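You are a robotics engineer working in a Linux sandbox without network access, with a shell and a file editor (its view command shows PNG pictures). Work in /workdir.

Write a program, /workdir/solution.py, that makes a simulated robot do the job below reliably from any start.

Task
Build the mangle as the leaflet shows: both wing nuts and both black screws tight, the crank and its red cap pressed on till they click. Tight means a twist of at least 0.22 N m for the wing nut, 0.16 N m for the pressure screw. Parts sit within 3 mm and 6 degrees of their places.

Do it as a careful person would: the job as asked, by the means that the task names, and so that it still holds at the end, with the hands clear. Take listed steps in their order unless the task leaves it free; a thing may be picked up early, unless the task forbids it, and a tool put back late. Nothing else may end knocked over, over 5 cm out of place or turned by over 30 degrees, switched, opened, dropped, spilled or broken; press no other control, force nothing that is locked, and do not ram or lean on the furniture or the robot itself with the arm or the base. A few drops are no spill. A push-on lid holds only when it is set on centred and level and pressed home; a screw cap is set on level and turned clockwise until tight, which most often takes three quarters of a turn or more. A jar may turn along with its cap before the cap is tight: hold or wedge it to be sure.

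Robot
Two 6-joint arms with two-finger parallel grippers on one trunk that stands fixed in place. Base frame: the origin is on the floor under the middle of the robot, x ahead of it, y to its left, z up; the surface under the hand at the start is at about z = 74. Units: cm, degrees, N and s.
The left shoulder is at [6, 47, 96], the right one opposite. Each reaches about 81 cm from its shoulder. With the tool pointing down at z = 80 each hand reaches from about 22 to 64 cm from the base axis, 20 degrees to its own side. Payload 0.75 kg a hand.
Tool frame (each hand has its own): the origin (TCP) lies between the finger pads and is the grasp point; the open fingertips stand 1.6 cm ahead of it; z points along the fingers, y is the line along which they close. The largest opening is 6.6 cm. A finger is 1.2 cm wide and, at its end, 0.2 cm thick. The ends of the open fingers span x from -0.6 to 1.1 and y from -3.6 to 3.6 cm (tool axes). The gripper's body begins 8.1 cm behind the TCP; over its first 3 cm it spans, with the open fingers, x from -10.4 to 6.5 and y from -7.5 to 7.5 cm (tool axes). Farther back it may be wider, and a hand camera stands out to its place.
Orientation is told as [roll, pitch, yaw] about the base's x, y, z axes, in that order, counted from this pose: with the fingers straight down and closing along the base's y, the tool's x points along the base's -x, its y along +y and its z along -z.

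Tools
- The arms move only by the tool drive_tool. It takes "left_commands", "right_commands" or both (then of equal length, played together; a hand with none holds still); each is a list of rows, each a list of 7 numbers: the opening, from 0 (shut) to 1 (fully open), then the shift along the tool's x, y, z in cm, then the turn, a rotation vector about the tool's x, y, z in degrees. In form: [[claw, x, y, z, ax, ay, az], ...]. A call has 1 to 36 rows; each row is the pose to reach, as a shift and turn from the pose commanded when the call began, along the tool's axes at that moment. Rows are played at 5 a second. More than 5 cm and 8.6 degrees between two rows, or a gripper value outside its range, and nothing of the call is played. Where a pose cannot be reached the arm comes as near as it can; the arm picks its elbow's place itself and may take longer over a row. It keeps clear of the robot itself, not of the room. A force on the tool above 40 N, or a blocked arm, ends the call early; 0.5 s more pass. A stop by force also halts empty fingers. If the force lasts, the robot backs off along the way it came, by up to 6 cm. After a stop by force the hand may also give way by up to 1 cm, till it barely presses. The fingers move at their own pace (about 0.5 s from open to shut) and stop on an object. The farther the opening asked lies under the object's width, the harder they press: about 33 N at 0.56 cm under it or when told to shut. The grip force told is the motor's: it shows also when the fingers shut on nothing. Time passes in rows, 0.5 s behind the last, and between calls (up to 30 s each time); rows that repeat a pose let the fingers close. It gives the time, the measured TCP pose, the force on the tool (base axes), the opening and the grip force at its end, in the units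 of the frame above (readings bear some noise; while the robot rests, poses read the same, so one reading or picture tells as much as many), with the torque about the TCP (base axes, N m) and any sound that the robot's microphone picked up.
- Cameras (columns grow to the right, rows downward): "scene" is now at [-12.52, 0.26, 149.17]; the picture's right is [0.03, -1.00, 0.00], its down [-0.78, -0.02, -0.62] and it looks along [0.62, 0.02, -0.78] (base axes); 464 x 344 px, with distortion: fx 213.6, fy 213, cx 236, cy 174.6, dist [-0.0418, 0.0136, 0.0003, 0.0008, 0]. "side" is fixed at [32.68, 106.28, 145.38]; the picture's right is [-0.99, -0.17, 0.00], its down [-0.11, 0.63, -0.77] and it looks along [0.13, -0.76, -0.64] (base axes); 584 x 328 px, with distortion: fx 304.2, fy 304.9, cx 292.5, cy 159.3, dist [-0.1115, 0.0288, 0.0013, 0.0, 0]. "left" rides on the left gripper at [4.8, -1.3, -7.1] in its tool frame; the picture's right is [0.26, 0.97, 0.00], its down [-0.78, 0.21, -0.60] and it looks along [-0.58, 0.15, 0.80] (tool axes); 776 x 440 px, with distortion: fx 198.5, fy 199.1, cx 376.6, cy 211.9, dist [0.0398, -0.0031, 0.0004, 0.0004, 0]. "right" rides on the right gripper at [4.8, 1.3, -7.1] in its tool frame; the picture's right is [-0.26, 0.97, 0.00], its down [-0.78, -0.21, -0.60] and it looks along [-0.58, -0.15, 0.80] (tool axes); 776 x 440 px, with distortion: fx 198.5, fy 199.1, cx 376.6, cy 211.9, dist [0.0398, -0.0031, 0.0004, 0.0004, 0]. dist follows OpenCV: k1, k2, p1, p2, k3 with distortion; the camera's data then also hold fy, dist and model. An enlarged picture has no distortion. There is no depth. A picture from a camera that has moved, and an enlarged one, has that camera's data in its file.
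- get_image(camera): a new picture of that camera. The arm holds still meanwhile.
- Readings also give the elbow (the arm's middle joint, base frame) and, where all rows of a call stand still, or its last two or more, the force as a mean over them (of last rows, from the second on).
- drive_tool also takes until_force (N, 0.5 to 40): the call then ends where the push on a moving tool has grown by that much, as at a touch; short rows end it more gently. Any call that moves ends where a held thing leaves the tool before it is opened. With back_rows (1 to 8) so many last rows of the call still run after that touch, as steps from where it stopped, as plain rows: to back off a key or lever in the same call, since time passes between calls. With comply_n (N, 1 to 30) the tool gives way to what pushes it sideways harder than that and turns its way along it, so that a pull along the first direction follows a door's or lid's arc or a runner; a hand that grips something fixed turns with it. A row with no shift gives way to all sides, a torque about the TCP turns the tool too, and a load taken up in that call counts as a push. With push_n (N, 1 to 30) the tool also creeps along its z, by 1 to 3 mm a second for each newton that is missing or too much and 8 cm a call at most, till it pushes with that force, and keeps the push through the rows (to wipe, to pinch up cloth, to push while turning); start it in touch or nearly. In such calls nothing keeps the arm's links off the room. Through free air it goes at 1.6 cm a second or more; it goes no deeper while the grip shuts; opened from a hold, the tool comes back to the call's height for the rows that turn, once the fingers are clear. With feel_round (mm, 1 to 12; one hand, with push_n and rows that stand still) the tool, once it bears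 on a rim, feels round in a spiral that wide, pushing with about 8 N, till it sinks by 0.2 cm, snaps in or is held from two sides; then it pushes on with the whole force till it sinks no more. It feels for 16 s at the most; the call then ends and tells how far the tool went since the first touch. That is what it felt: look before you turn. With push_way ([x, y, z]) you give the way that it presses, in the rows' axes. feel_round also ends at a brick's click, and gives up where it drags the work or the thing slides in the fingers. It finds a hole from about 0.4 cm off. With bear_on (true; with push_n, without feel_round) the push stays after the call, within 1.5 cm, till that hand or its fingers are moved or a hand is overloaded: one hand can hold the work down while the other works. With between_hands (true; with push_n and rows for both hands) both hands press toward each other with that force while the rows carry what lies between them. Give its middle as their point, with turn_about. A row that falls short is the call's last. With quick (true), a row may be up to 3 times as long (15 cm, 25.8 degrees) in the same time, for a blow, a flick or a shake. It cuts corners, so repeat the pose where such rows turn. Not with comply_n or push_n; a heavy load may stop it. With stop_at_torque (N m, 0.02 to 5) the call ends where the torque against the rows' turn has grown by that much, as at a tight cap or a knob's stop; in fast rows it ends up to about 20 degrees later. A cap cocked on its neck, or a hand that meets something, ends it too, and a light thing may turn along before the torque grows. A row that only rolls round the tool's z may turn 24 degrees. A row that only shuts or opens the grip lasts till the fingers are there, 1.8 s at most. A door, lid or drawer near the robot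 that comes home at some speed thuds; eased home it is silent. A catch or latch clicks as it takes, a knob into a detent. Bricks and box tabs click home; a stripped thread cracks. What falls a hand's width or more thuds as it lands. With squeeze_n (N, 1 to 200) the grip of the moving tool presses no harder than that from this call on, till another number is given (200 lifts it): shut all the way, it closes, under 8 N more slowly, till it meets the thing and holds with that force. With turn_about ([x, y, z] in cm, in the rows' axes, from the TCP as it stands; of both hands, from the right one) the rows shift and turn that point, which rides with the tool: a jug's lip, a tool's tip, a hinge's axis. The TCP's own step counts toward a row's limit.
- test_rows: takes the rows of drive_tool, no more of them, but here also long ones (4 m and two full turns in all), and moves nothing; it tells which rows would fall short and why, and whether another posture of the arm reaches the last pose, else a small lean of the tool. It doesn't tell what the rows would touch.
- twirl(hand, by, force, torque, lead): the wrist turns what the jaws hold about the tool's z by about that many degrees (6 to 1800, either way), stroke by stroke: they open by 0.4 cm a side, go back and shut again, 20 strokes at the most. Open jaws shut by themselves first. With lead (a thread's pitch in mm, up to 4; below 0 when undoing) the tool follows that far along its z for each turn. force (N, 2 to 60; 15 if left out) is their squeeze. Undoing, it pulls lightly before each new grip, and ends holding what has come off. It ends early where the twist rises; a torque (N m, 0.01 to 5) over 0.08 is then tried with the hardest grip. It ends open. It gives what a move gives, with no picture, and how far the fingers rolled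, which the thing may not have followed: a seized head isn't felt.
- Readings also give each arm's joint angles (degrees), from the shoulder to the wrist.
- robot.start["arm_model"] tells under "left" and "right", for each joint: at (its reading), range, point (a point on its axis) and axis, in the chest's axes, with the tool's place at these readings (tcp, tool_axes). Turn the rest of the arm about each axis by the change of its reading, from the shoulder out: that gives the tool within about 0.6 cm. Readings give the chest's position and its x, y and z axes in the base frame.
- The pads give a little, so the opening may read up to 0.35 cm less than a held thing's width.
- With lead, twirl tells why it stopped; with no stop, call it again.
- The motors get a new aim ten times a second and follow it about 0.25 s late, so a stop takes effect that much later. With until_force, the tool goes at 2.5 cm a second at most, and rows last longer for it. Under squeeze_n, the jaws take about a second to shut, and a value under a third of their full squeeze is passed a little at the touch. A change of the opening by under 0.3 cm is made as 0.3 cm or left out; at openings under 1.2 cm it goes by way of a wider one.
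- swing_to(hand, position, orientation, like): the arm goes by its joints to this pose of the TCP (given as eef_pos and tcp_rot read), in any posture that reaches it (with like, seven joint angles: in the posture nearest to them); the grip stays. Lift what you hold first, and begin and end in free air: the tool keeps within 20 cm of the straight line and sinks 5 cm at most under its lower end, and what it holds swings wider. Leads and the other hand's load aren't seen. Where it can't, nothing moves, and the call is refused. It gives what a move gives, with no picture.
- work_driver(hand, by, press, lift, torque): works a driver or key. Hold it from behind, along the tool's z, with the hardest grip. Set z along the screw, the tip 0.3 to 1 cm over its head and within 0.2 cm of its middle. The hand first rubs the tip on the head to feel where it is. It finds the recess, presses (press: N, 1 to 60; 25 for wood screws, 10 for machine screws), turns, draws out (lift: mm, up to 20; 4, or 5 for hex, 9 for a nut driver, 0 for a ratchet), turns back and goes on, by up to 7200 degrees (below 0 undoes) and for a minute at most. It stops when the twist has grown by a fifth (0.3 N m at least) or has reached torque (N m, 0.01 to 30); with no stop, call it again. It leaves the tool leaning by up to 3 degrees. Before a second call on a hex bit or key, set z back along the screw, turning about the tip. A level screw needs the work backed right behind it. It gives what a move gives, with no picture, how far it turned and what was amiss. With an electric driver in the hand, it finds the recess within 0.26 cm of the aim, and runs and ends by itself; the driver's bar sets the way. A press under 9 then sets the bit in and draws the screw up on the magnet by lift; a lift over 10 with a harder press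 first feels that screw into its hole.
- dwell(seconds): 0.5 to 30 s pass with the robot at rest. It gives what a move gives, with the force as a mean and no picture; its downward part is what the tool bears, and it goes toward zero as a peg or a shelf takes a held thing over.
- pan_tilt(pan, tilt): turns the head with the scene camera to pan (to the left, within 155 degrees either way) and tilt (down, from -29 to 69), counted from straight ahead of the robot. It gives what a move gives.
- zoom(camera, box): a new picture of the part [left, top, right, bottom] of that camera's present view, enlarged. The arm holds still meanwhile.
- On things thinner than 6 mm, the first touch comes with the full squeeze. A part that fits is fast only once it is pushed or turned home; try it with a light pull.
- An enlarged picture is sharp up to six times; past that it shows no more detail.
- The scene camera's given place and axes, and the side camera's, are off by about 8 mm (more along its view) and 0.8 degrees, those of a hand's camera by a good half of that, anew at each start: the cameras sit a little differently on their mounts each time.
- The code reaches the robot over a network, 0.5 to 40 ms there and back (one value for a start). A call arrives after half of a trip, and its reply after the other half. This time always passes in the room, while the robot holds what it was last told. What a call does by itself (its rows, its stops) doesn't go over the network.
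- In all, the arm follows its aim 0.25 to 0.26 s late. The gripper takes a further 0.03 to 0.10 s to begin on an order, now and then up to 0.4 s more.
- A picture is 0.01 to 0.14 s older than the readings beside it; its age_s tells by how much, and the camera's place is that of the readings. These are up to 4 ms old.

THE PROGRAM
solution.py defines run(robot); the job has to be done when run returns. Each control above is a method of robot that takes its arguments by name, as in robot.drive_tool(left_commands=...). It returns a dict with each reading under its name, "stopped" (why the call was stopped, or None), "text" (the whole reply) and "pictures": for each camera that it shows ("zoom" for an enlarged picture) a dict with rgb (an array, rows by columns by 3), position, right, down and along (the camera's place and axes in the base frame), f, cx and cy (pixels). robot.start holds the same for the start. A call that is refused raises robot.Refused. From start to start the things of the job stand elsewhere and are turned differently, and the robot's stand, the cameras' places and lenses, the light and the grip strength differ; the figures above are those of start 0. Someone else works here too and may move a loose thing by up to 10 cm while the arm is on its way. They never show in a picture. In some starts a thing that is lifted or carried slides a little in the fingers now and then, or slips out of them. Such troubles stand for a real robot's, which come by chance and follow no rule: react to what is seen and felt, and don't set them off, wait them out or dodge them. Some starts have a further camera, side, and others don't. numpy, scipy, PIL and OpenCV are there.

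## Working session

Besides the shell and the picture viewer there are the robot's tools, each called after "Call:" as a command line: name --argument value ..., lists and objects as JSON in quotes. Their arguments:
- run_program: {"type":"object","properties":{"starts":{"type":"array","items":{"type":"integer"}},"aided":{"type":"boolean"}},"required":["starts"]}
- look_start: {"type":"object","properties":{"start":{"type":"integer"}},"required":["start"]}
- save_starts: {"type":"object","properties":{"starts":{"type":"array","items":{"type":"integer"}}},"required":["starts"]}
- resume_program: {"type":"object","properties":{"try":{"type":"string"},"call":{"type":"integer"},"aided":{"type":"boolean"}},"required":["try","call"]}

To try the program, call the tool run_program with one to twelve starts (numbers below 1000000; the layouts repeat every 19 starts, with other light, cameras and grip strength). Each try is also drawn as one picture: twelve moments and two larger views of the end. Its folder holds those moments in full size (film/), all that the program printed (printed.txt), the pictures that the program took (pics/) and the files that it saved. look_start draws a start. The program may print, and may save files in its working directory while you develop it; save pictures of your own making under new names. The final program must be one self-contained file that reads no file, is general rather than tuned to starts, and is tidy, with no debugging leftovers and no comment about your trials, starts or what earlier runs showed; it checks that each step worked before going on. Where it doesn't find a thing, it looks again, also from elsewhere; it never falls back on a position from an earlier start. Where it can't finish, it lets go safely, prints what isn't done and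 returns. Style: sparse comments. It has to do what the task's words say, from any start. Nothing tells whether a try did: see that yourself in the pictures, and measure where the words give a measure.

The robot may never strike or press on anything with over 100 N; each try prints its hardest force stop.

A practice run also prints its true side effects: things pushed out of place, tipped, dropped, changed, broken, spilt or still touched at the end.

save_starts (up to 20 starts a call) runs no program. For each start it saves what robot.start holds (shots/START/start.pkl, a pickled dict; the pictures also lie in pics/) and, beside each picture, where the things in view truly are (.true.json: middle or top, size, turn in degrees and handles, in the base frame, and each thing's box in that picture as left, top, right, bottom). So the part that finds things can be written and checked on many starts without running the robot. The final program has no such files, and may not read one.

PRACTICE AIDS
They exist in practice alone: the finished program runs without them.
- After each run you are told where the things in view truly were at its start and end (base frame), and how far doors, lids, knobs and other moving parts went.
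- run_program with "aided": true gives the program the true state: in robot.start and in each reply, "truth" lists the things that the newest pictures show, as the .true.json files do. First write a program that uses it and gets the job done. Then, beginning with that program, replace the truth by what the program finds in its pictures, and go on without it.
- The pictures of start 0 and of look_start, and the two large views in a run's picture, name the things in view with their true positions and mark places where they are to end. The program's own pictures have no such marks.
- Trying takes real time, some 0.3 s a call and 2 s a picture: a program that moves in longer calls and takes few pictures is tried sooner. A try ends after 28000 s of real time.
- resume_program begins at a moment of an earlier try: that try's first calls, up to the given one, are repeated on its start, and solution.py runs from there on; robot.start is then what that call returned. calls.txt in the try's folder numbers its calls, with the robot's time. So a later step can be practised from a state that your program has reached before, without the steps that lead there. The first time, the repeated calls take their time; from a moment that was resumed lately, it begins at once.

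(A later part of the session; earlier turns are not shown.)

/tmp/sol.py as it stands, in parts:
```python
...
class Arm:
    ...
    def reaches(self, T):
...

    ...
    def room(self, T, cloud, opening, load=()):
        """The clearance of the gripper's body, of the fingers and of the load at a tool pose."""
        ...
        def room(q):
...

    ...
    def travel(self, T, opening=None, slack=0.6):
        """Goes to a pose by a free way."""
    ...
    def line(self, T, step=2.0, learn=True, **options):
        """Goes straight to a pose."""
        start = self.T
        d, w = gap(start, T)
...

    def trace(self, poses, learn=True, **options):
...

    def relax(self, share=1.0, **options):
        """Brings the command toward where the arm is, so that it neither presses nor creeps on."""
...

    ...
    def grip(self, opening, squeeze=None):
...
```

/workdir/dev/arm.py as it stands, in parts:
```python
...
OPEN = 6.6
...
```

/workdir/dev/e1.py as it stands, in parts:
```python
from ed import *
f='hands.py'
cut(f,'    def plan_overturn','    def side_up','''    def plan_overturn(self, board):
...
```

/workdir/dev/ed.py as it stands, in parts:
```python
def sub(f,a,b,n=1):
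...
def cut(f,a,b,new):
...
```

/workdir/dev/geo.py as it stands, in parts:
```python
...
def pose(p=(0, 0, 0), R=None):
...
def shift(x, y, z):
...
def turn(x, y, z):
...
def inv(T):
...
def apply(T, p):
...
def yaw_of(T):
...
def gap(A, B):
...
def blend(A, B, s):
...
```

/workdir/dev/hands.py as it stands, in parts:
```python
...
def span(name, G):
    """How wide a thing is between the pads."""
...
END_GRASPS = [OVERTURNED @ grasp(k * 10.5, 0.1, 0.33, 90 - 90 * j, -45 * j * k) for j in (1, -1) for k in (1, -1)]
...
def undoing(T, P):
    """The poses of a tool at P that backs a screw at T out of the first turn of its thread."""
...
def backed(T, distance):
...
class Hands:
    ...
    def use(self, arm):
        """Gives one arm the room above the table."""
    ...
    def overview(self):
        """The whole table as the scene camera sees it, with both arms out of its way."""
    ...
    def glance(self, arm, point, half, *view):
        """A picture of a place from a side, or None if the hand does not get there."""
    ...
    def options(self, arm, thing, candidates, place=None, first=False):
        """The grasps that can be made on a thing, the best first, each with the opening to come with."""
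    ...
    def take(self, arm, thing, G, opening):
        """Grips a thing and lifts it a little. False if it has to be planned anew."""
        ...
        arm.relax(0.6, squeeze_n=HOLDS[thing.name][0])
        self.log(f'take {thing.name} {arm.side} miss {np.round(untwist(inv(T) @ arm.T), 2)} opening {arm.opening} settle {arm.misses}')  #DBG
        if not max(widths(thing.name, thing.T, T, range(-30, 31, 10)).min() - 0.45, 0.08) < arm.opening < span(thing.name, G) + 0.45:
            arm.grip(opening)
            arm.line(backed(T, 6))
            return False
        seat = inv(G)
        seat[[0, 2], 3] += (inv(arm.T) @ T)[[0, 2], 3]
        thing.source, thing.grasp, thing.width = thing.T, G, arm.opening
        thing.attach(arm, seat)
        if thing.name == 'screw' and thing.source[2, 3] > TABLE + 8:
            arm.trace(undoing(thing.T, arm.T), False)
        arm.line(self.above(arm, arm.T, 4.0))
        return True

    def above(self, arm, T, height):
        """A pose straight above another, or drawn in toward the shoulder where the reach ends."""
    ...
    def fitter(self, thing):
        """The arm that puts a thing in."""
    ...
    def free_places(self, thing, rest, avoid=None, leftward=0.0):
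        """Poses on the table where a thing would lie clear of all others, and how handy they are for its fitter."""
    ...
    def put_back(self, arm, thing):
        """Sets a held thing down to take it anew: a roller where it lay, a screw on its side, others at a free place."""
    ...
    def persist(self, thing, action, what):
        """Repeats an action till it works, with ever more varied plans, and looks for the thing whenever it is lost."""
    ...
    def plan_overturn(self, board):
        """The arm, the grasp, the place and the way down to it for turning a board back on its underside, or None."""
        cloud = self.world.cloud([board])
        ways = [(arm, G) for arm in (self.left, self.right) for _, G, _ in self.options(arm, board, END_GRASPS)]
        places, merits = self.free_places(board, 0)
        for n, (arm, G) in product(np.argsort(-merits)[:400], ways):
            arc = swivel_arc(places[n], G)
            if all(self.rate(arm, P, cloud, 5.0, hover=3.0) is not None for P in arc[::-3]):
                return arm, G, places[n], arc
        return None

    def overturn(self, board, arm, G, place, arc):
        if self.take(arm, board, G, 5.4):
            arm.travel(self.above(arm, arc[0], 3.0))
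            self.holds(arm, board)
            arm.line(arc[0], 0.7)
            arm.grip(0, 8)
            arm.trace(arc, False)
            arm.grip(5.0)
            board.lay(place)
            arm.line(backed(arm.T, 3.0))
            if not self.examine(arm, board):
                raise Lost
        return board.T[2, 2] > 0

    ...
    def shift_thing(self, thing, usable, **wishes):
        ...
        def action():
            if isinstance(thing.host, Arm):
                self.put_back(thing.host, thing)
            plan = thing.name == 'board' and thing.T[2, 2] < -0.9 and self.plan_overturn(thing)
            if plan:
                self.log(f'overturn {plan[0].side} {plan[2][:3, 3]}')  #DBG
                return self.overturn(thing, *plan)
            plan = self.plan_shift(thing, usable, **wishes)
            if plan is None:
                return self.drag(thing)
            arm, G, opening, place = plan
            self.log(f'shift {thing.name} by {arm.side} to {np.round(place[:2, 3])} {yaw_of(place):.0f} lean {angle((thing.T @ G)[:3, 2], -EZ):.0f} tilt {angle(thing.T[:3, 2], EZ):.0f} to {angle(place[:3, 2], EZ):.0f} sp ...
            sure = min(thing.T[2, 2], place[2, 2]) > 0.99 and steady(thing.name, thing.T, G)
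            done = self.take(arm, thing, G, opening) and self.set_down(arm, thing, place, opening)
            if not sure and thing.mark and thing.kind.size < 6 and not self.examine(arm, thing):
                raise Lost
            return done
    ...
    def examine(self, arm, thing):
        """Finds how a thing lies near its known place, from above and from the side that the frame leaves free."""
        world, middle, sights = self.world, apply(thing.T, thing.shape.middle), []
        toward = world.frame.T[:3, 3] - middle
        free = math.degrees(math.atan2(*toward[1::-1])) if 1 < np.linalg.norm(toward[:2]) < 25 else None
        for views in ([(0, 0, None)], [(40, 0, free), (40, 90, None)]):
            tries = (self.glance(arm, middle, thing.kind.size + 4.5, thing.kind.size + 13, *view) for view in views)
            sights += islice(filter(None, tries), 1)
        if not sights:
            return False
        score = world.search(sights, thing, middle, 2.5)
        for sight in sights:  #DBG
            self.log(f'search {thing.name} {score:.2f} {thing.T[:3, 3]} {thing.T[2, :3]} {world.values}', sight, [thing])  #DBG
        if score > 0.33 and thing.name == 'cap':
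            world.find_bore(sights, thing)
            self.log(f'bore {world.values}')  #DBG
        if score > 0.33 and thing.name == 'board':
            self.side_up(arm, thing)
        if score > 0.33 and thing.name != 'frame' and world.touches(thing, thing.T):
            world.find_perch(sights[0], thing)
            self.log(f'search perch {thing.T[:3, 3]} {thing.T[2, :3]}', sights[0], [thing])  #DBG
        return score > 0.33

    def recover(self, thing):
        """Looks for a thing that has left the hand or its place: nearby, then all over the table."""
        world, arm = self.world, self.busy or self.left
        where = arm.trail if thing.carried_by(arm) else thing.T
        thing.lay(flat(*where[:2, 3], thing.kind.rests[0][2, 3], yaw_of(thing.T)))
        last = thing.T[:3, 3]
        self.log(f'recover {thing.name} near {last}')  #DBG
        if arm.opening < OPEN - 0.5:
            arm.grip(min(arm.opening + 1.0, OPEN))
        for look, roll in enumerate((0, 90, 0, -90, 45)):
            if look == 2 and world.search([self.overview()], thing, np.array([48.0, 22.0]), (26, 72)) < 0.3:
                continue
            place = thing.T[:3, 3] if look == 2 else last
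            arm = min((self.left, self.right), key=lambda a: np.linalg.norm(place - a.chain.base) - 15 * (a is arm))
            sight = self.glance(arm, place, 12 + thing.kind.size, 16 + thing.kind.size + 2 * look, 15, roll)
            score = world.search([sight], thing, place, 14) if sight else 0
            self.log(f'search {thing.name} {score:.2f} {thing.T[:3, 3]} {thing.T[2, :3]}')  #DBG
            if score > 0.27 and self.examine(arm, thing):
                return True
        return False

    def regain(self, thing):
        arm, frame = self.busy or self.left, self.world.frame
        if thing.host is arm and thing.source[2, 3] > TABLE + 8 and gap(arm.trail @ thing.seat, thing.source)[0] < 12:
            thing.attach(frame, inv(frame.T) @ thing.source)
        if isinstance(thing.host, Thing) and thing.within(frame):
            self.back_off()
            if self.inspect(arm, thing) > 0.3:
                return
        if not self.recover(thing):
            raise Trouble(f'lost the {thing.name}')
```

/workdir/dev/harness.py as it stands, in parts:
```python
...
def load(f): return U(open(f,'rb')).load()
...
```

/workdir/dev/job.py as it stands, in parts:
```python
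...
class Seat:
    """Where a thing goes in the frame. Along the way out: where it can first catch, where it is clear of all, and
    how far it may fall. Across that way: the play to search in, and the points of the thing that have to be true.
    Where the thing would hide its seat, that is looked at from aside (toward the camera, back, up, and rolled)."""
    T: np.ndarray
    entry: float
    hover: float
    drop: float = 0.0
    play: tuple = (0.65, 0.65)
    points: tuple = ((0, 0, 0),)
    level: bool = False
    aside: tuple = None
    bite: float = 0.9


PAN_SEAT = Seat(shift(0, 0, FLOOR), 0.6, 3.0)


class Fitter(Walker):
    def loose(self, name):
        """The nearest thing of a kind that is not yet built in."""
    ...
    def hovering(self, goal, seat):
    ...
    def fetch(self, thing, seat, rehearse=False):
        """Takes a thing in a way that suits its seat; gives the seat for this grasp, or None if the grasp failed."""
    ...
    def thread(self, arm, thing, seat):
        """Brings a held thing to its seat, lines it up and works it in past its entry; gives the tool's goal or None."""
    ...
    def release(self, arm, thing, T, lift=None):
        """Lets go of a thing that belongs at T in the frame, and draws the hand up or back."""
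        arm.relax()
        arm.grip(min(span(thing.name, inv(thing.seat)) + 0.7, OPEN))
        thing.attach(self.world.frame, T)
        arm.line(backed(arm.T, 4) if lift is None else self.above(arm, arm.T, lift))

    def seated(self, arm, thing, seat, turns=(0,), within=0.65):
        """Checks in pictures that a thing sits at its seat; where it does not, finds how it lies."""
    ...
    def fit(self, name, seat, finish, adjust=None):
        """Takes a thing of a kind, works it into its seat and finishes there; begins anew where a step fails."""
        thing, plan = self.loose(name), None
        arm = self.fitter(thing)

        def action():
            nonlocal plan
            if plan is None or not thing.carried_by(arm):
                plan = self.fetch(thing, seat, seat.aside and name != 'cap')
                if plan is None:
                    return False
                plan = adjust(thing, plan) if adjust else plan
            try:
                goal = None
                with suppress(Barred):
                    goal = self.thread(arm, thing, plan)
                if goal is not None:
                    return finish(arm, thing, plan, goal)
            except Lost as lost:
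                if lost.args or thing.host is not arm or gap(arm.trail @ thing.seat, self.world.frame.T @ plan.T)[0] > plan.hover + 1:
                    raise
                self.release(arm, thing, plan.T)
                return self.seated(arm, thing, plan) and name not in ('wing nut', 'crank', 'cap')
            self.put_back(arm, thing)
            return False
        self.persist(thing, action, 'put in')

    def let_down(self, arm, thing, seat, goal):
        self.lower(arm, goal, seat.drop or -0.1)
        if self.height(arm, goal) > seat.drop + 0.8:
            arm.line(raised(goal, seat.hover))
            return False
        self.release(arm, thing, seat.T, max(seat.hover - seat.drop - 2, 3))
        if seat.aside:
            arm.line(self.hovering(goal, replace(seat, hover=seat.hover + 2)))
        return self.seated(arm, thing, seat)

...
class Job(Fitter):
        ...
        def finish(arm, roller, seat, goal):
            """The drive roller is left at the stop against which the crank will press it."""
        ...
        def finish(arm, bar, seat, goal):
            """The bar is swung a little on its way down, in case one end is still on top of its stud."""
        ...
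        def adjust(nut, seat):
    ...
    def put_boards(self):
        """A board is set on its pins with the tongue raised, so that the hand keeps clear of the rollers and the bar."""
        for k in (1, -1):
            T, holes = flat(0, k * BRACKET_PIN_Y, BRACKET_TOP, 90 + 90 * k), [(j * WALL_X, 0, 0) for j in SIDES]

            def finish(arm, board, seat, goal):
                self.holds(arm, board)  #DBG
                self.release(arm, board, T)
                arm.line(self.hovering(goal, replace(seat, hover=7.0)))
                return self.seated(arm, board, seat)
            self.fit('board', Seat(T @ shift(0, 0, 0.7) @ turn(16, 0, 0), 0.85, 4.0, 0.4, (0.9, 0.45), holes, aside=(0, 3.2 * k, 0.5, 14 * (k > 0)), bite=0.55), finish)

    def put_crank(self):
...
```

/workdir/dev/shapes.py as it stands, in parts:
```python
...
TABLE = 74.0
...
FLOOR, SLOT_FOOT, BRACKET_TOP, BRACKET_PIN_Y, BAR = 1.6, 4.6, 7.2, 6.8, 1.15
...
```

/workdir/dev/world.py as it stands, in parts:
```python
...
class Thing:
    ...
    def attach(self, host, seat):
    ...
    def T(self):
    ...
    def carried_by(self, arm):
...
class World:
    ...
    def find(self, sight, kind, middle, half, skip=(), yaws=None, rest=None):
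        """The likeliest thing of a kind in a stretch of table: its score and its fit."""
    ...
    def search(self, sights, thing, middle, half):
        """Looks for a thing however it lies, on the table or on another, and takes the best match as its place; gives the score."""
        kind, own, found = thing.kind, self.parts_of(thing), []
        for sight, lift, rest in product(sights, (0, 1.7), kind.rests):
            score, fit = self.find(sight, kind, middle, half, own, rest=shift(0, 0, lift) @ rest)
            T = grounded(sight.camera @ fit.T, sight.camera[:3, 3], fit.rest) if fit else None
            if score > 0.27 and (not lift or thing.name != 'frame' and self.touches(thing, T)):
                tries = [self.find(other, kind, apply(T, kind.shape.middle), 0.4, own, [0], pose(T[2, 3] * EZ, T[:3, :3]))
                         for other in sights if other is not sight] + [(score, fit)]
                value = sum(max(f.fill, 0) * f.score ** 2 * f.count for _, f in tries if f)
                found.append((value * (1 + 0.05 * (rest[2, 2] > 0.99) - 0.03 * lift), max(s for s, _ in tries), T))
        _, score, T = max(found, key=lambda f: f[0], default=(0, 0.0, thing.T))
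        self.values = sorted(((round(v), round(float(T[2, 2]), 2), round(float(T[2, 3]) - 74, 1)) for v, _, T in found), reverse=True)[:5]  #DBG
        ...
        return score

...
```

```bash
cd /workdir/dev; cat arm.py harness.py drive.py build.py
```

```text
from world import *

# ---------------------------------------------------------------- an arm

OPEN = 6.6
STIFFNESS = np.array([1.3, 8.0, 3.3, 1.1, 1.15, 0.3])  # N m for each degree


def upright(x, y, z, yaw=0.0, lean=0.0):
    """A tool pose with the fingers down, leaning back over the camera's side."""
    return pose((x, y, z), rot((0, 0, yaw)) @ rot((0, -lean, 0)) @ DOWN)


def raised(T, height, up=EZ):
    return pose(height * up) @ T


class Arm:
    """Moves one arm to true poses: it allows for the errors of its joints and for their sag and friction."""
    sigmas = np.array([0.4, 0.4, 0.5, 1.5, 2.0, 1.7, 0.8, 0.8, 0.8, 0.3, 0.3, 0.3])

    def __init__(self, robot, side, world):
        self.robot, self.side, self.world = robot, side, world
        self.chain = Chain(robot.start, side)
        self.errors, self.doubt = np.zeros(12), np.diag(self.sigmas ** 2)
        self.fix = np.eye(4)
        self.bias, self.drift, self.stiction = np.zeros(6), np.zeros(6), np.ones(6)
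        self.clicks, self.burden = 0, 0.0
        self.read(robot.start)
        self.command, self.adrift = self.chain.forward(self.q), True
        self.claw, self.trail = 1.0, self.command
        self.lens = View(robot.start['pictures'][side])
        self.told_mount = inv(read_pose(robot.start, side)) @ self.lens.told
        self.mount, self.tint = self.told_mount, None

    def read(self, reply):
        self.reply = reply
        self.q = np.array(reply[self.side + '_joint angles'])[[0, 1, 3, 4, 5, 6]]
        exact = self.chain.inverse(read_pose(reply, self.side), self.q)
        if exact is not None and np.abs(exact - self.q).max() < 8:
            self.q = exact
        self.opening = reply[self.side + '_opening']
        self.clicks += any(word in str(reply.get('heard')) for word in ('snap', 'click'))
        self.force = np.array(reply[self.side + '_ft_force'])
        self.moment = np.array(reply[self.side + '_moment'])
        return reply

    # kinematics

    def footing(self):
        return pose(self.chain.base) @ twist(self.errors[6:]) @ pose(-self.chain.base)

    def forward(self, q):
        return self.footing() @ self.chain.forward(q + self.errors[:6])

    def rates(self, q):
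        q = q + self.errors[:6]
        T = self.chain.forward(q)
        return np.c_[carry(pose(R=T[:3, :3].T)) @ self.chain.jacobian(q), carry(inv(T) @ pose(self.chain.base))]

    @property
    def T(self):
        return self.fix @ self.forward(self.q)

    def solve(self, T, near=None, slack=0.6, fixed=False):
        T = inv(self.fix @ self.footing() if fixed else self.footing()) @ T
        q = self.chain.inverse(T, None if near is None else near + self.errors[:6], slack)
        return None if q is None else q - self.errors[:6]

    def reaches(self, T):
        return self.solve(T, self.q, 0.3, True) is not None

    def spare(self, T):
        """How much farther the wrist could reach."""
        return self.chain.upper + self.chain.fore - np.linalg.norm(apply(T, (0, 0, -self.chain.hand)) - self.chain.base)

    # clearance

    def load(self):
        return [(t.kind, inv(self.T) @ t.T) for t in self.world.things if t.carried_by(self)]

    def room(self, T, cloud, opening, load=()):
        """The clearance of the gripper's body, of the fingers and of the load at a tool pose."""
        near = cloud[((cloud - apply(T, (0, 0, -4))) ** 2).sum(1) < 24 ** 2]
        local = apply(inv(T), np.vstack([near, T[:3, 3] + 40]))
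        corners = apply(T, np.vstack([BODY.vertices, (0, 0, TIP)]))
        body = min(BODY.distance(local).min(), corners[:-1, 2].min() - TABLE, (corners - DECK[2])[:, ::2].max(1).min())
        beside = np.c_[local[:, 0], np.abs(local[:, 1]) - opening / 2, local[:, 2]]
        beside = beside[(np.abs(beside - (0, 1, -3.5)) < (7, 6, 9.5)).all(1)]
        tips = FINGERS[0].distance(beside).min() if len(beside) else 4.0
        ends = np.vstack([FINGERS[0].solids[0] + (0, opening / 2, 0), FINGERS[1].solids[0] - (0, opening / 2, 0)])
        tips = min(tips, apply(T, ends)[:, 2].min() - TABLE + 0.4)
        held = 9.0
        for kind, seat in load:
            p = apply(inv(seat), local)
            held = min(held, apply(T @ seat, kind.cloud)[:, 2].min() - TABLE,
                       *(np.maximum(low - p, p - high).max(1).min() for low, high in kind.boxes))
        return np.array([body, tips, held])

    def between(self, a, b, step=4.0, swing=7.0):
        n = max(1, math.ceil(np.abs(b - a).max() / swing))
        while True:
            qs = [a + (b - a) * i / n for i in range(n + 1)]
            poses = [self.chain.forward(q) for q in qs]
            worst = max(max(d / step, w / swing) for d, w in map(gap, poses, poses[1:]))
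            if worst <= 1:
                return qs[1:]
            n = math.ceil(n * worst)

    def hoisted(self, q, height, draw=0.0):
        """Joint angles with the wrist raised to a height and drawn in as far as that needs."""
        T = self.chain.forward(q)
        w = apply(T, (0, 0, -self.chain.hand)) - self.chain.base
        z = max(w[2], height - self.chain.base[2])
        r = math.hypot(*w[:2])
        scale = max(min(r - draw, math.sqrt(max(59.5 ** 2 - z * z, 400))), min(r, 20)) / r
        return self.chain.inverse(pose(w * (scale, scale, 0) + (0, 0, z) - w) @ T, q)

    def reared(self, q, height):
        """Joint angles with the tool straight above where it was, and leaning toward the shoulder as far as that needs."""
        T = self.chain.forward(q)
        T = raised(T, max(height - apply(T, (0, 0, -self.chain.hand))[2], 0))
        axis = unit(np.cross(T[:3, 3] - self.chain.base, EZ))
        poses = (pose(T[:3, 3], rot(lean * axis) @ T[:3, :3]) for lean in range(0, 40, 3))
        return next((self.chain.inverse(P, q) for P in poses if self.spare(P) > 1.0), None)

    def route(self, goal, opening):
        cloud, load = self.world.cloud(arm=self), self.load()

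        def room(q):
            return self.room(self.forward(q), cloud, opening, load)

        ends = [(self.forward(q)[:3, 3], room(q)) for q in (self.q, goal)]

        def free(q, growth):
            p = self.forward(q)[:3, 3]
            need = np.min([np.minimum(r - 0.2 + growth * np.linalg.norm(p - at), 0.8 + 8 * growth) for at, r in ends], axis=0)
            return (room(q) >= need).all()

        lifts = (self.hoisted, self.reared, lambda q, z: self.hoisted(q, z, 6))
        tries = [[]] + [[lift(self.q, z), lift(goal, z)] for lift in lifts for z in range(102, 140, 4)]
        plain = sum(all(q is not None for q in stops) for stops in tries)
        rng = np.random.default_rng(0)
        for _ in range(60):
            tries.append([self.hoisted(q + rng.normal(0, [6, 0, 0, 0, 8, 10]), rng.uniform(104, 135), rng.uniform(0, 18))
                          for q in (self.q, goal)])
        tries = [stops for stops in tries if all(q is not None for q in stops)]
        for growth, count in ((0.15, plain), (0.06, plain), (0.1, None), (0.02, None)):
            for stops in tries[:count]:
                path = [q for a, b in zip([self.q] + stops, stops + [goal]) if np.abs(a - b).max() > 0.05
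                        for q in self.between(a, b)] or [goal]
                halves = [(a + b) / 2 for a, b in zip([self.q] + path, path)]
                if all(free(q, growth) for q in path[:-1] + halves):
                    return path
        raise Barred(f'no free way for the {self.side} arm')

    # motion

    def band(self, q):
        """The middle and the half width of the range in which a joint may rest off its command."""
        points, axes, T = self.chain.frames(q)
        weight = 2.5 * (points[2] - points[1]) + 1.5 * (points[3] - points[2]) + 10 * T[:3, 2]
        g = np.cross(weight, -EZ) @ axes[1] / 30
        hand = np.cross(T[:3, 2], -EZ) @ axes.T
        middle = np.array([0, 0.08 + 0.3 * g, 0.7, 0.4 * hand[3], 0.4 * hand[4], -0.05])
        half = np.array([0.22, 0.33 + 0.125 * abs(g), 0.63, 0.2, 0.25, 0.42])
        sag = self.burden * np.cross(axes, T[:3, 3] - points)[:, 2] / 100 / STIFFNESS
        return middle + self.bias + self.drift - sag, half * self.stiction

    def send(self, poses, claws=None, **options):
        """Plays commanded poses; after a stop, the command is taken to be where the arm has got to."""
        claws = [self.claw] * len(poses) if claws is None else claws
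        rows, last = [], self.command
        for T, claw in zip(poses, claws):
            d, w = gap(last, T)
            rolls = d < 1e-3 and angle(last[:3, 2], T[:3, 2]) < 0.01
            n = max(1, math.ceil(max(d / 4.9, w / (23.5 if rolls else 8.5))))
            rows += [(claw, blend(last, T, (i + 1) / n)) for i in range(n)]
            last = T
        for i in range(0, len(rows), 36):
            part, back = rows[i:i + 36], inv(self.command)
            steps = [[float(v) for v in (claw, *untwist(back @ T))] for claw, T in part]
            reply = self.read(self.robot.drive_tool(**{self.side + '_commands': steps}, **options))
            self.claw, self.trail = part[-1][0], self.T
            if reply['stopped']:
                line = [blend(a, b, s) for a, b in zip([self.command] + [T for _, T in part], [T for _, T in part])
                        for s in np.linspace(0, 1, 9)]
                here = self.chain.forward(self.q - self.band(self.q)[0])
                self.command, self.adrift = min(line, key=lambda T: np.dot(gap(T, here), (1, 0.1))), True
                if 'now the measured one' in reply['stopped']:
                    self.command = read_pose(reply, self.side)
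                if 'left the tool' in reply['stopped']:
                    self.trail = part[max(np.argmin([gap(T, here)[0] for _, T in part]) - 3, 0)][1]
                    raise Lost
                if 'passed its limit' in reply['stopped'] or 'blocked' in reply['stopped']:
                    raise Bump
                return reply
            self.command = part[-1][1]
            if 'out of reach' in reply['text']:
                self.command, self.adrift = self.chain.forward(self.q - self.band(self.q)[0]), True
                self.resync()
                raise Bump
        return reply

    def follow(self, path, learn=True, **options):
        """Takes the joints along a path, each led by as much as it lags."""
        aim = self.chain.inverse(self.command, self.q)
        lag = self.q - aim if aim is not None else self.band(self.q)[0]
        length = gap(self.chain.forward(self.q), self.chain.forward(path[-1]))[0] + 0.1 * np.abs(path[-1] - self.q).max()
        self.drift *= math.exp(-length / 4)
        poses, way, last = [], np.zeros(6), self.q
        for q in path:
            middle, half = self.band(q)
            moves = np.abs(q - last) > 0.04
            way = np.where(moves, np.sign(q - last), way)
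            lag = np.where(way != 0, middle - way * half, np.clip(lag, middle - 1.3 * half, middle + 1.3 * half))
            last = np.where(moves, q, last)
            poses.append(self.chain.forward(q - lag))
        reply = self.send(poses, **options)
        if learn and not reply['stopped']:
            miss = np.clip(np.where(way != 0, self.q - path[-1], 0), -0.8, 0.8)
            self.drift += 0.8 * miss
            if length > 3:
                self.bias += 0.1 * miss
                self.stiction = np.clip(self.stiction - 0.06 * way * miss / half * self.stiction, 0.4, 2.0)
        return reply

    def resync(self):
        """Tells the robot the command afresh."""
        q = self.chain.inverse(self.command, self.q)
        if q is not None:
            self.swing(q)

    def swing(self, q):
        T = self.chain.forward(q)
        angles = Rotation.from_matrix(T[:3, :3] @ DOWN).as_euler('xyz', degrees=True)
        try:
            self.read(self.robot.swing_to(hand=self.side, position=T[:3, 3].tolist(), orientation=angles.tolist(),
                                          like=np.insert(q, 2, 0).tolist()))
            self.command, self.adrift = T, False
        except self.robot.Refused:
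            pass

    def travel(self, T, opening=None, slack=0.6):
        """Goes to a pose by a free way."""
        goal = self.solve(T, slack=slack)
        if goal is None:
            raise Barred(f'out of the {self.side} arm\'s reach')
        path = self.route(goal, max(self.opening, opening or 0))
        self.fix = np.eye(4)
        if opening is not None:
            self.claw = opening / OPEN
        before = path[-2] if len(path) > 1 else self.q
        if self.follow(path[:-1] + [0.3 * before + 0.7 * goal, goal])['stopped']:
            raise Bump
        if self.adrift:
            self.resync()

    def line(self, T, step=2.0, learn=True, **options):
        """Goes straight to a pose."""
        start = self.T
        d, w = gap(start, T)
        n = max(1, math.ceil(max(d / step, w / 6)))
        return self.trace([blend(start, T, (i + 1) / n) for i in range(n)], learn, **options)

    def trace(self, poses, learn=True, **options):
        path = [self.q]
        for T in poses:
            path.append(self.solve(T, path[-1], 0.15, True))
            if path[-1] is None:
                raise Barred(f'out of the {self.side} arm\'s reach')
        return self.follow(path[1:], learn, **options)

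    def relax(self, share=1.0, **options):
        """Brings the command toward where the arm is, so that it neither presses nor creeps on."""
        self.send([blend(self.command, self.chain.forward(self.q - self.band(self.q)[0]), share)], **options)

    def push(self, T, way, force):
        """Leads the joints past a pose, at which the tool is held up, by as much as gives a force."""
        q = self.solve(T, self.q, 0.0, True)
        if q is None:
            raise Barred(f'out of the {self.side} arm\'s reach')
        J, (middle, half) = self.chain.jacobian(q), self.band(q)
        lead = np.degrees(force * way @ J[:3]) / 100 / STIFFNESS
        lead += half * np.tanh(2 * np.linalg.solve(J, np.r_[way, 0, 0, 0])) * min(force / 4, 1)
        most = 6.8 / np.linalg.norm(J[:3, 0])
        lead[0] = np.clip(lead[0], -most, most)
        goal = self.chain.forward(q - middle + lead)
        return self.send([blend(self.command, goal, s) for s in (0.35, 0.7, 1, 1, 1)])

    def miss(self, T, points, up=EZ):
        """How far points of the tool are off a pose; the way along which it is to go counts less."""
        off = apply(T, points) - apply(self.T, points)
        return np.linalg.norm(off - 0.55 * np.outer(off @ up, up), axis=-1).max()

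    def settle(self, T, tolerance=0.07, points=((0, 0, TIP),), tries=5, up=EZ):
        """Creeps to a pose until the given points of the tool are within a tolerance."""
        self.misses = []  #DBG
        for n in range(tries):
            self.misses.append(round(float(self.miss(T, points, up)), 2))  #DBG
            if self.miss(T, points, up) < tolerance * (1 + 0.25 * n) and gap(self.T, T)[1] < 1.0:
                return
            self.line(T)
        self.misses.append(round(float(self.miss(T, points, up)), 2))  #DBG

    def rub(self, T, a, b, turns=3):
        """Rubs round a pose in a widening spiral with the half axes a and b."""
        s = np.arange(1, 8 * turns + 1) / 8
        steps = (0.25 + 0.75 * s / turns)[:, None] * (np.outer(np.cos(2 * np.pi * s), a) + np.outer(np.sin(2 * np.pi * s), b))
        return self.trace([P for P in (pose(step) @ T for step in (*steps, -0.3 * a, 0 * a)) if self.reaches(P)], False)

    def roll(self, degrees, **options):
        """Turns the last joint alone, clockwise as seen from behind the hand."""
        return self.send([self.command @ turn(0, 0, degrees * s) for s in (0.5, 1)], **options)

    def grip(self, opening, squeeze=None):
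        self.claw = min(opening / OPEN, 1.0)
        return self.send([self.command], **({} if squeeze is None else {'squeeze_n': squeeze}))

    # the hand's camera

    def look(self, point=None, half=0.0):
        """A picture from the hand, enlarged round a point if that gains anything."""
        window = None
        if point is not None:
            p = apply(inv(self.T @ self.mount), point)
            ball = p + half * np.array([unit(np.cross(p, (math.cos(a), math.sin(a), 0))) for a in np.arange(8) * np.pi / 4])
            uv, size = self.lens.project(ball), np.array([self.lens.w, self.lens.h])
            zoom = min(5.0, *size / np.ptp(uv, axis=0))
            if zoom > 1.3 and p[2] > 1:
                low = np.clip((uv.min(0) + uv.max(0) - size / zoom) / 2, 0, size - size / zoom)
                window = [int(v) for v in (*low, *(low + size / zoom))]
        if window is None:
            picture = self.robot.get_image(camera=self.side)['pictures'][self.side]
        else:
            picture = self.robot.zoom(camera=self.side, box=window)['pictures']['zoom']
        view = View(picture, self.tint)
        q = self.chain.inverse(view.told @ inv(self.told_mount), self.q)
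        self.creep = None if q is None else q - self.q  #DBG
        if q is not None and 0.03 < np.abs(q - self.q).max() < 3:
            self.q = q
        return Sight(view, self, self.q, self.mount, fingers(inv(self.mount), self.opening))
# development harness: counts calls, saves states for resume_program, saves debug pictures
import pickle,sys,json,os,traceback
from pfit import draw
from geo import *
np.set_printoptions(precision=2,suppress=True,linewidth=200)
class Proxy:
    def __init__(s,r,n=0): s._r=r; s.n=n; s.start=r.start; s.Refused=r.Refused; s.t=r.start['time']
    def __getattr__(s,k):
        if k.startswith('_'): raise AttributeError(k)
        f=getattr(s._r,k)
        def call(**kw):
            fell=False
            key=f'{DOOM[0]}_commands'
            if key in kw:
                rows=kw[key]
                if rows[-1][0]>0: DOOM[0]=None
                elif len(rows)>DOOM[1]:
                    rows=[list(x) for x in rows[:DOOM[1]+3]]
                    for x in rows[DOOM[1]:]: x[0]=min(DOOM[2],1.0)
                    kw[key]=rows; fell=True; DOOM[0]=None
                else: DOOM[1]-=len(rows)+2
                DOOM[1]=max(DOOM[1],0)
            s.n+=1; r=f(**kw); s.t=r.get('time',s.t)
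            if fell: r=dict(r); r['stopped']='INJECTED: the held thing left the tool'
            if r.get('stopped') and 'torque' not in r['stopped'] or 'heard' in r: LOG.write(f"  [{s.n}] {k} stopped={r.get('stopped')} heard={r.get('heard')}\n"); LOG.flush()
            with open('texts.txt','a') as o: o.write(f"#{s.n} {k} { {a:b for a,b in kw.items() if 'commands' not in a} } keys={[a for a in r if not a.startswith(('left_','right_'))]}\n{r.get('text')}\n")
            return r
        return call
    def __getstate__(s): return {'n':s.n}
    def __setstate__(s,d): s.__dict__.update(d)
LOG=None; K=[0]; DOOM=[None,0,0]
def drops(robot,p,names=None,lo=1,hi=20):
    import world
    rng=np.random.default_rng(int(abs(robot.start['left_eef_pos'][0])*1000)+int(time.time())); old=world.Thing.attach; seen=set()
    def attach(t,host,seat):
        old(t,host,seat)
        if hasattr(host,'side') and id(t) not in seen and (names is None or t.name in names) and rng.random()<p:
            seen.add(id(t)); DOOM[:]=[host.side,int(rng.integers(lo,hi)),(host.opening+1.5)/6.6]
    world.Thing.attach=attach
def log(self,text,sight=None,things=(),fit=None):
    tag=''
    if sight is not None:
        K[0]+=1; tag=f' <{K[0]}>'; back=inv(sight.camera); items=[]
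        for t in things:
            X=fit.T if fit is not None and t is things[0] else back@t.T
            items.append((t.shape,X,self.world.screens(sight,[t,*t.merged])))
        cv2.imwrite(f'dbg/{K[0]}.jpg',draw(sight.view,items,False)[:,:,::-1],[1,92])
        cv2.imwrite(f'dbg/{K[0]}r.png',sight.view.rgb[:,:,::-1])
        v=sight.view
        P(open(f'dbg/{K[0]}.pkl','wb')).dump(dict(text=text,view={k:getattr(v,k,None) for k in ('f','c','dist','told','tint','level')},camera=sight.camera,lens=sight.lens,items=items,names=[t.name for t in things],priors=[back@t.T for t in things]))
    LOG.write(f'[{self.robot.n} {self.robot.t:.0f}s] {text}{tag}\n'); LOG.flush()
class P(pickle.Pickler):
    def persistent_id(s,o):
        if type(o).__name__ not in ('Kind','Shape'): return None
        from shapes import KINDS
        for k,v in KINDS.items():
            if o is v: return ('kind',k)
            if o is v.shape: return ('shape',k)
        import shapes
        for i,v in enumerate(shapes.FINGERS+[shapes.TOPPED_FRAME]):
            if o is v: return ('other',i)
class U(pickle.Unpickler):
    def persistent_load(s,p):
        from shapes import KINDS
        import shapes
        if p[0]=='other': return (shapes.FINGERS+[shapes.TOPPED_FRAME])[p[1]]
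        return KINDS[p[1]] if p[0]=='kind' else KINDS[p[1]].shape
def save(job,name):
    for a in (job.left,job.right):
        a.reply={k:v for k,v in a.reply.items() if k!='pictures'}
        for k in ('smooth','chroma','light','rgb'): a.lens.__dict__.pop(k,None)
    P(open(f'state_{name}.pkl','wb')).dump(job); log(job,f'=== saved {name} at call {job.robot.n}')
def load(f): return U(open(f,'rb')).load()
def begin(robot,cls,state=None):
    global LOG
    LOG=open('log.txt','w'); os.makedirs('dbg',exist_ok=True); cls.log=log; cls.save=save
    if state:
        job=load(state)
        for t in job.world.things:
            t.__dict__.setdefault('merged',[]); t.__dict__.setdefault('grasp',None); t.__dict__.setdefault('source',None); t.__dict__.setdefault('width',0)
            if t.name=='screw' and t.host is not None and getattr(t.host,'name','')=='block': t.seat[2,3]=0.6
        job.__dict__.setdefault('unrest',0.0); job.__dict__.setdefault('dice',np.random.default_rng(0))
        job.robot.__init__(robot,job.robot.n)
        for a in (job.left,job.right): a.__dict__.setdefault('clicks',0); a.__dict__.setdefault('burden',0); a.__dict__.setdefault('trail',a.command); a.read(robot.start)
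        return job
    return cls(Proxy(robot))

def failed():
    tb=traceback.format_exc(); LOG.write(tb); LOG.flush(); print(tb[-120:])
def guard(f):
    def run(robot):
        t0=time.time()
        try: f(robot)
        except Exception:
            tb=traceback.format_exc(); LOG.write(tb); LOG.flush(); print(tb[-120:])
        import resource; u=resource.getrusage(resource.RUSAGE_SELF); print('real',round(time.time()-t0),'cpu',round(u.ru_utime),'MB',u.ru_maxrss//1000)
    return run

def report(items):
    F=[x for x in items if 'frame' in x['name']]
    if not F: return ''
    F=F[0]; R=rot((0,0,F['yaw'])); out=[]
    for x in items:
        p=R.T@(np.array(x['centre'])-F['centre'])
        if np.abs(p[:2]).max()<16 and x is not F: out.append(f"{x['name'][:14]} {p[0]:.2f} {p[1]:.2f} {x['centre'][2]-74:.2f} t{x['tilt']}")
    return f"frame {F['centre']} {F['yaw']} | "+' | '.join(out)
# usage: drive.py [RUN STATE] -> writes a development solution.py; prints the call to resume at
import sys,re,glob
STEPS='survey prepare put_pan walk_frame put_brass put_rollers put_red put_springs put_buttons put_bar put_nuts put_screws put_boards put_crank put_cap right_springs'.split()
state=None; steps=STEPS
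a=sys.argv[1:]
P=([float(x[1:]) for x in a if x[0]=='%']+[0])[0]; a=[x for x in a if x[0]!='%']
until=[x[1:] for x in a if x[0]==':']; a=[x for x in a if x[0]!=':']
if a:
    d=glob.glob(f'/workdir/runs/{a[0]}*')[0]; state=f'{d}/state_{a[1]}.pkl'; steps=STEPS[STEPS.index(a[1])+1:]
    print(d.split('/')[-1],re.search(f'saved {a[1]} at call (\\d+)',open(d+'/log.txt').read())[1])
if until: steps=steps[:steps.index(until[0])+1]
open('/workdir/solution.py','w').write(f'''import sys; sys.path.insert(0,'/workdir/dev')
from job import *
import harness
@harness.guard
def run(robot):
    J=harness.begin(robot,Job,{state!r})
    harness.drops(robot,{P})
    try:
        for step in {steps!r}:
            getattr(J,step)(); J.save(step)
    except Exception:
        harness.failed(); J.withdraw()
    else:
        if step=='right_springs': J.withdraw()
''')
# joins the modules into one self-contained file
import re,sys
out=[]
for m in 'geo vis shapes world arm hands walk job'.split():
    lines=[l for l in open(m+'.py').read().split('\n') if not l.rstrip().endswith('#DBG') and not re.match(r'from (geo|vis|shapes|world|arm|hands|walk) import \*',l)]
    out.append('\n'.join(lines).strip('\n'))
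text='"""Builds the mangle: finds the parts in the pictures, and fits them in the order of the leaflet."""\n'+'\n\n\n'.join(out)+'\n'
text=text.replace('import time\n','')
text=re.sub(r'\n{4,}','\n\n\n',text)
text=re.sub(r'\n\n\n(    (def |@))',r'\n\n\1',text)
open(sys.argv[1] if len(sys.argv)>1 else '/workdir/solution.py','w').write(text)
print(len(text.split('\n')),'lines')
```

```bash
cd /workdir/dev; nproc; cat ed.py; cat > /tmp/e.py <<'EOF'
import sys; sys.path.insert(0,'/workdir/dev')
from ed import *
# seats
sub('job.py','''    aside: tuple = None
    bite: float = 0.9
''','''    aside: tuple = None
    bite: float = 0.9
    rest: np.ndarray = None

    @property
    def home(self):
        return self.T if self.rest is None else self.rest
''')
sub('job.py','''    Where the thing would hide its seat, that is looked at from aside (toward the camera, back, up, and rolled)."""''','''    Where the thing would hide its seat, that is looked at from aside (toward the camera, back, up, and rolled).
    A thing that goes in at a slant comes to rest in another pose."""''')
sub('job.py','''        arm.relax()
        arm.grip(min(span(thing.name, inv(thing.seat)) + 0.7, OPEN))
        thing.attach(self.world.frame, T)
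''','''        opening = min(span(thing.name, inv(thing.seat)) + 0.7, OPEN)
        thing.attach(self.world.frame, T)
        with suppress(Bump, Lost):
            arm.relax()
        arm.grip(opening)
''')
cut('job.py','''        thing, plan = self.loose(name), None
        arm = self.fitter(thing)
''','''    def let_down(''','''        frame, thing, plan, goal = self.world.frame, self.loose(name), None, None
        arm, plain = self.fitter(thing), name not in ('wing nut', 'crank', 'cap')

        def action():
            nonlocal plan, goal
            if plain and plan and not thing.carried_by(arm) and gap(thing.T, frame.T @ plan.home)[0] < 1.5:
                self.use(arm)
                arm.travel(self.hovering(frame.T @ plan.T @ thing.grasp, replace(plan, hover=plan.hover + 2)))
                thing.attach(frame, plan.home)
                if self.seated(arm, thing, plan):
                    return True
            if plan is None or not thing.carried_by(arm):
                plan = self.fetch(thing, seat, seat.aside and name != 'cap')
                if plan is None:
                    return False
                plan = adjust(thing, plan) if adjust else plan
            try:
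                goal = None
                with suppress(Barred):
                    goal = self.thread(arm, thing, plan)
                if goal is not None:
                    return finish(arm, thing, plan, goal)
            except Lost as lost:
                if lost.args or thing.host is not arm or gap(arm.trail @ thing.seat, frame.T @ plan.T)[0] > plan.hover + 1:
                    raise
                self.release(arm, thing, plan.home)
                return self.seated(arm, thing, plan) and plain
            self.put_back(arm, thing)
            return False
        self.persist(thing, action, 'put in')

''')
sub('job.py','''        frame, thing, plan, goal = self.world.frame, self.loose(name), None, None''','''        frame, thing, plan = self.world.frame, self.loose(name), None''')
sub('job.py','''            nonlocal plan, goal
''','''            nonlocal plan
''')
sub('job.py','''            self.fit('board', Seat(T @ shift(0, 0, 0.7) @ turn(16, 0, 0), 0.85, 4.0, 0.4, (0.9, 0.45), holes, aside=(0, 3.2 * k, 0.5, 14 * (k > 0)), bite=0.55), finish)''',
'''            self.fit('board', Seat(T @ shift(0, 0, 0.7) @ turn(16, 0, 0), 0.85, 4.0, 0.4, (0.9, 0.45), holes,
                                   aside=(0, 3.2 * k, 0.5, 14 * (k > 0)), bite=0.55, rest=T), finish)''')
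# overturn
sub('hands.py','''        ways = [(arm, G) for arm in (self.left, self.right) for _, G, _ in self.options(arm, board, END_GRASPS)]
        places, merits = self.free_places(board, 0)
        for n, (arm, G) in product(np.argsort(-merits)[:400], ways):''','''        ways = [(arm, G, opening) for arm in (self.left, self.right) for _, G, opening in self.options(arm, board, END_GRASPS)]
        places, merits = self.free_places(board, 0)
        for n, (arm, G, opening) in product(np.argsort(-merits)[:400], ways):''')
sub('hands.py','''                return arm, G, places[n], arc''','''                return arm, G, opening, places[n], arc''')
sub('hands.py','''    def overturn(self, board, arm, G, place, arc):
        if self.take(arm, board, G, 5.4):''','''    def overturn(self, board, arm, G, opening, place, arc):
        if self.take(arm, board, G, opening):''')
sub('hands.py','''{plan[2][:3, 3]}')  #DBG''','''{plan[3][:3, 3]}')  #DBG''')
sub('hands.py','''"""The arm, the grasp, the place and the way down to it for turning a board back on its underside, or None."""''','''"""The arm, grasp, opening, place and way down to it for turning a board back on its underside, or None."""''')
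# backing out from under something
sub('hands.py','''        thing.source, thing.grasp, thing.width = thing.T, G, arm.opening
        thing.attach(arm, seat)
        if thing.name == 'screw' and thing.source[2, 3] > TABLE + 8:
            arm.trace(undoing(thing.T, arm.T), False)
        arm.line(self.above(arm, arm.T, 4.0))
        return True
''','''        thing.source, thing.grasp, thing.width, free = thing.T, G, arm.opening, thing.host is None
        thing.attach(arm, seat)
        if thing.name == 'screw' and not free and thing.source[2, 3] > TABLE + 8:
            arm.trace(undoing(thing.T, arm.T), False)
        up, back, cloud = self.above(arm, arm.T, 4.0), backed(arm.T, 4.0), self.world.cloud(arm=arm)
        rooms = [min(arm.room(blend(arm.T, P, s), cloud, arm.opening, arm.load()).min() for s in (0.5, 1)) for P in (up, back)]
        arm.line(back if free and rooms[0] < min(rooms[1] - 0.3, 0) and arm.reaches(back) else up)
        return True
''')
sub('hands.py','''        toward = world.frame.T[:3, 3] - middle
        free = math.degrees(math.atan2(*toward[1::-1])) if 1 < np.linalg.norm(toward[:2]) < 25 else None
''','''        x, y, _ = apply(inv(world.frame.T), middle)
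        free = yaw_of(world.frame.T) + math.degrees(math.atan2(-y, -x * (abs(x) > 10))) if 1 < math.hypot(x, y) < 25 else None
''')
cut('hands.py','''        for look, roll in enumerate((0, 90, 0, -90, 45)):''','''    def regain(''','''        for place, view in self.lookouts(thing, last):
            arm = min((self.left, self.right), key=lambda a: np.linalg.norm(place - a.chain.base) - 15 * (a is arm))
            sight = self.glance(arm, place, 12 + thing.kind.size, *view)
            score = world.search([sight], thing, place, 14) if sight else 0
            self.log(f'search {thing.name} {score:.2f} {thing.T[:3, 3]} {thing.T[2, :3]}')  #DBG
            if score > 0.27 and self.examine(arm, thing):
                return True
        return False

    def lookouts(self, thing, last):
        """Places to look at for a thing, and from where: near its last place, where the head finds it, and round the frame."""
        frame, distance = self.world.frame, 16 + thing.kind.size
        yield last, (distance, 15, 0)
        yield last, (distance + 2, 15, 90)
        if self.world.search([self.overview()], thing, np.array([48.0, 22.0]), (26, 72)) >= 0.3:
            yield thing.T[:3, 3], (distance + 4, 15, 0)
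        yield last, (distance + 6, 15, -90)
        sides = [(apply(frame.T, (x, y, 0)), yaw_of(frame.T) + a) for x, y, a in ((0, -8, 90), (0, 8, -90), (15, 0, 180), (-15, 0, 0))]
        for place, bearing in sorted(sides, key=lambda side: np.linalg.norm(side[0] - last)):
            yield place, (distance + 4, 25, 0, bearing)
        yield last, (distance + 8, 15, 45)

''')
sub('world.py','''        for sight, lift, rest in product(sights, (0, 1.7), kind.rests):
            score, fit = self.find(sight, kind, middle, half, own, rest=shift(0, 0, lift) @ rest)''','''        lifts = (0, 1.7, BRACKET_TOP + 0.5) if thing.name == 'board' else (0, 1.7)
        for sight, lift, rest in product(sights, lifts, kind.rests):
            score, fit = self.find(sight, kind, middle, half, own, rest=shift(0, 0, lift) @ rest)''')
sub('world.py','''- 0.03 * lift), max''','''- 0.05 * (lift > 0)), max''')
EOF
python /tmp/e.py; sed -n 1,140p vis.py
```

```text
2
def sub(f,a,b,n=1):
    s=open(f).read(); assert s.count(a)>=1,(f,a); open(f,'w').write(s.replace(a,b) if n==0 else s.replace(a,b,n))
def cut(f,a,b,new):
    s=open(f).read(); i=s.index(a); j=s.index(b,i+1) if b else len(s); open(f,'w').write(s[:i]+new+s[j:])
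from geo import *

# ---------------------------------------------------------------- shapes and model fitting


def box(x0, x1, y0, y1, z0, z1):
    return np.array([(x, y, z) for x in (x0, x1) for y in (y0, y1) for z in (z0, z1)], float)


def slab(x0, x1, outline):
    """A convex (y, z) outline drawn out along x."""
    return np.array([(x, y, z) for x in (x0, x1) for y, z in outline], float)


def lathe(profile, x=0.0, y=0.0, n=18):
    """A convex (z, radius) profile turned about an upright axis."""
    a = np.arange(n) * 2 * np.pi / n
    grow = 2 / (1 + math.cos(np.pi / n))
    return np.vstack([np.c_[x + grow * r * np.cos(a), y + grow * r * np.sin(a), np.full(n, z)] for z, r in profile])


def ring(x, y, z, r, n=18):
    return lathe([(z, r)], x, y, n)


def mirrored(solids, axis):
    flip = np.ones(3)
    flip[axis] = -1
    return list(solids) + [s * flip for s in solids]


class Shape:
    """A union of convex solids, with points along its edges and along the rims of its holes."""

    def __init__(self, solids, rims=(), step=0.2, plain=(), only=None, colours=None, creases=True):
        self.solids = list(solids) + list(plain)
        self.colours = colours if isinstance(colours, list) else [colours] * len(self.solids)
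        self.vertices = np.vstack(list(solids) + list(rims) + list(plain))
        planes, edges, first = [], [], 0
        for k, v in enumerate(self.solids):
            hull = ConvexHull(v)
            eq = hull.equations
            planes.append(eq[np.unique(np.round(eq, 3) + 0.0, axis=0, return_index=True)[1]])
            if k >= len(solids):
                continue
            for f, others in enumerate(hull.neighbors):
                for j, g in enumerate(others):
                    if g > f and eq[f, :3] @ eq[g, :3] < 0.9999:
                        a, b = np.delete(hull.simplices[f], j) + first
                        sharp = creases and eq[f, :3] @ eq[g, :3] < 0.82
                        edges.append((a, b, eq[f, :3], eq[g, :3], sharp, False, self.colours[k] or ''))
            first += len(v)
        for v in rims:
            up = unit(np.cross(v[1] - v[0], v[2] - v[1]))
            edges += [(first + i, first + (i + 1) % len(v), up, up, True, True, '') for i in range(len(v))]
            first += len(v)
        self.planes = np.vstack(planes).astype(np.float32)
        self.starts = np.cumsum([0] + [len(p) for p in planes[:-1]])
        self.middles = np.array([(v.min(0) + v.max(0)) / 2 for v in self.solids])
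        self.radii = np.array([np.linalg.norm(v - m, axis=1).max() for v, m in zip(self.solids, self.middles)])
        self.middle = (self.vertices.min(0) + self.vertices.max(0)) / 2
        if edges:
            self._sample(edges, step, only)

    def _sample(self, edges, step, only):
        a, b, n1, n2, sharp, rim, colour = (np.array(c) for c in zip(*edges))
        length = np.linalg.norm(self.vertices[b] - self.vertices[a], axis=1)
        count = np.maximum(1, np.round(length / step)).astype(int)
        e = np.repeat(np.arange(len(a)), count)
        t = np.concatenate([(np.arange(c) + 0.5) / c for c in count])[:, None]
        points = (1 - t) * self.vertices[a[e]] + t * self.vertices[b[e]]
        along = ((self.vertices[b] - self.vertices[a]) / length[:, None])[e]
        across = np.cross(along, n1[e])
        angles = (np.arange(12) + 0.37) * np.pi / 6
        filled = sum(self.contains(points + 0.02 * (math.cos(w) * n1[e] + math.sin(w) * across)).astype(int)
                     for w in angles)
        real = rim[e] | (filled < 6) | ~sharp[e] & (filled < 7) | sharp[e] & (filled > 7) & (filled < 11)
        keep = real & (rim[e] | (length[e] > 0.25 * step) | (np.arange(len(e)) % 2 == 0))
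        if only is not None:
            keep &= only(points)
        e = e[keep]
        self.links = (a[e], b[e], t[keep])
        self.points, self.along = points[keep], along[keep]
        self.n1, self.n2, self.sharp, self.colour = n1[e], n2[e], sharp[e], colour[e]
        self.inner = filled[keep] > 7

    def distance(self, points):
        """A lower bound on each point's distance from the shape; below zero inside it."""
        d = self.planes[:, :3] @ points.T.astype(np.float32) + self.planes[:, 3:]
        return np.min([part.max(0) for part in np.split(d, self.starts[1:])], axis=0)

    def contains(self, points):
        return self.distance(points) < 0

    def hides(self, points, eye, margin=0.03):
        """Which of the points this shape hides from the eye (all in its own frame)."""
        hidden = np.zeros(len(points), bool)
        rays = points - eye
        length = np.linalg.norm(rays, axis=1)
        to_middle = self.middles - eye
        reach = (rays / length[:, None]) @ to_middle.T
        near = ((to_middle ** 2).sum(1) - reach ** 2 < self.radii ** 2) & (reach - self.radii < length[:, None])
        for k in np.flatnonzero(near.any(0)):
            i = np.flatnonzero(near[:, k] & ~hidden)
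            planes = self.planes[self.starts[k]:self.starts[k + 1] if k + 1 < len(self.starts) else None]
            a = points[i] @ planes[:, :3].T + planes[:, 3] + margin
            b = planes[:, :3] @ eye + planes[:, 3] + margin
            t = a / (a - b + 1e-12)
            enter = np.where(a > 0, np.where(b > 0, 2.0, t), 0.0).max(1)
            leave = np.where((a <= 0) & (b > 0), t, 1.0).min(1)
            hidden[i] = enter < leave
        return hidden


class View:
    """One picture with its lens. Poses of things are given in the camera's frame."""

    def __init__(self, picture, tint=None):
        self.rgb = np.ascontiguousarray(picture['rgb'])
        self.h, self.w = self.rgb.shape[:2]
        self.f = np.array([picture['f'], picture.get('fy', picture['f'])])
        self.c = np.array([picture['cx'], picture['cy']]) - 0.5
        self.dist = np.array(picture.get('dist', [0] * 5), float)
        u, _, vt = np.linalg.svd(np.c_[picture['right'], picture['down'], picture['along']])
        self.told = pose(picture['position'], u @ vt)
        self.smooth = cv2.GaussianBlur(self.rgb.astype(np.float32), (0, 0), 0.7)
        self._bearings, self._likes = {}, {}
        logs = np.log(self.smooth + 8)
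        self.chroma, self.light = logs[..., ::2] - logs[..., 1:2], logs.mean(2)
        if tint is not None:
            self.balance(tint)

    def balance(self, tint):
        """Takes the table's colour and brightness in this picture as the measure for all others."""
        chroma, light = self.chroma[::4, ::4], self.light[::4, ::4]
        table = (np.abs(chroma - tint).max(2) < 0.05) & (light > 4.5)
        enough = table.mean() > 0.04
        self.tint = np.median(chroma[table], axis=0) if enough else np.asarray(tint, np.float32)
        self.level = float(np.percentile(light[table], 60)) if enough else 5.3
```

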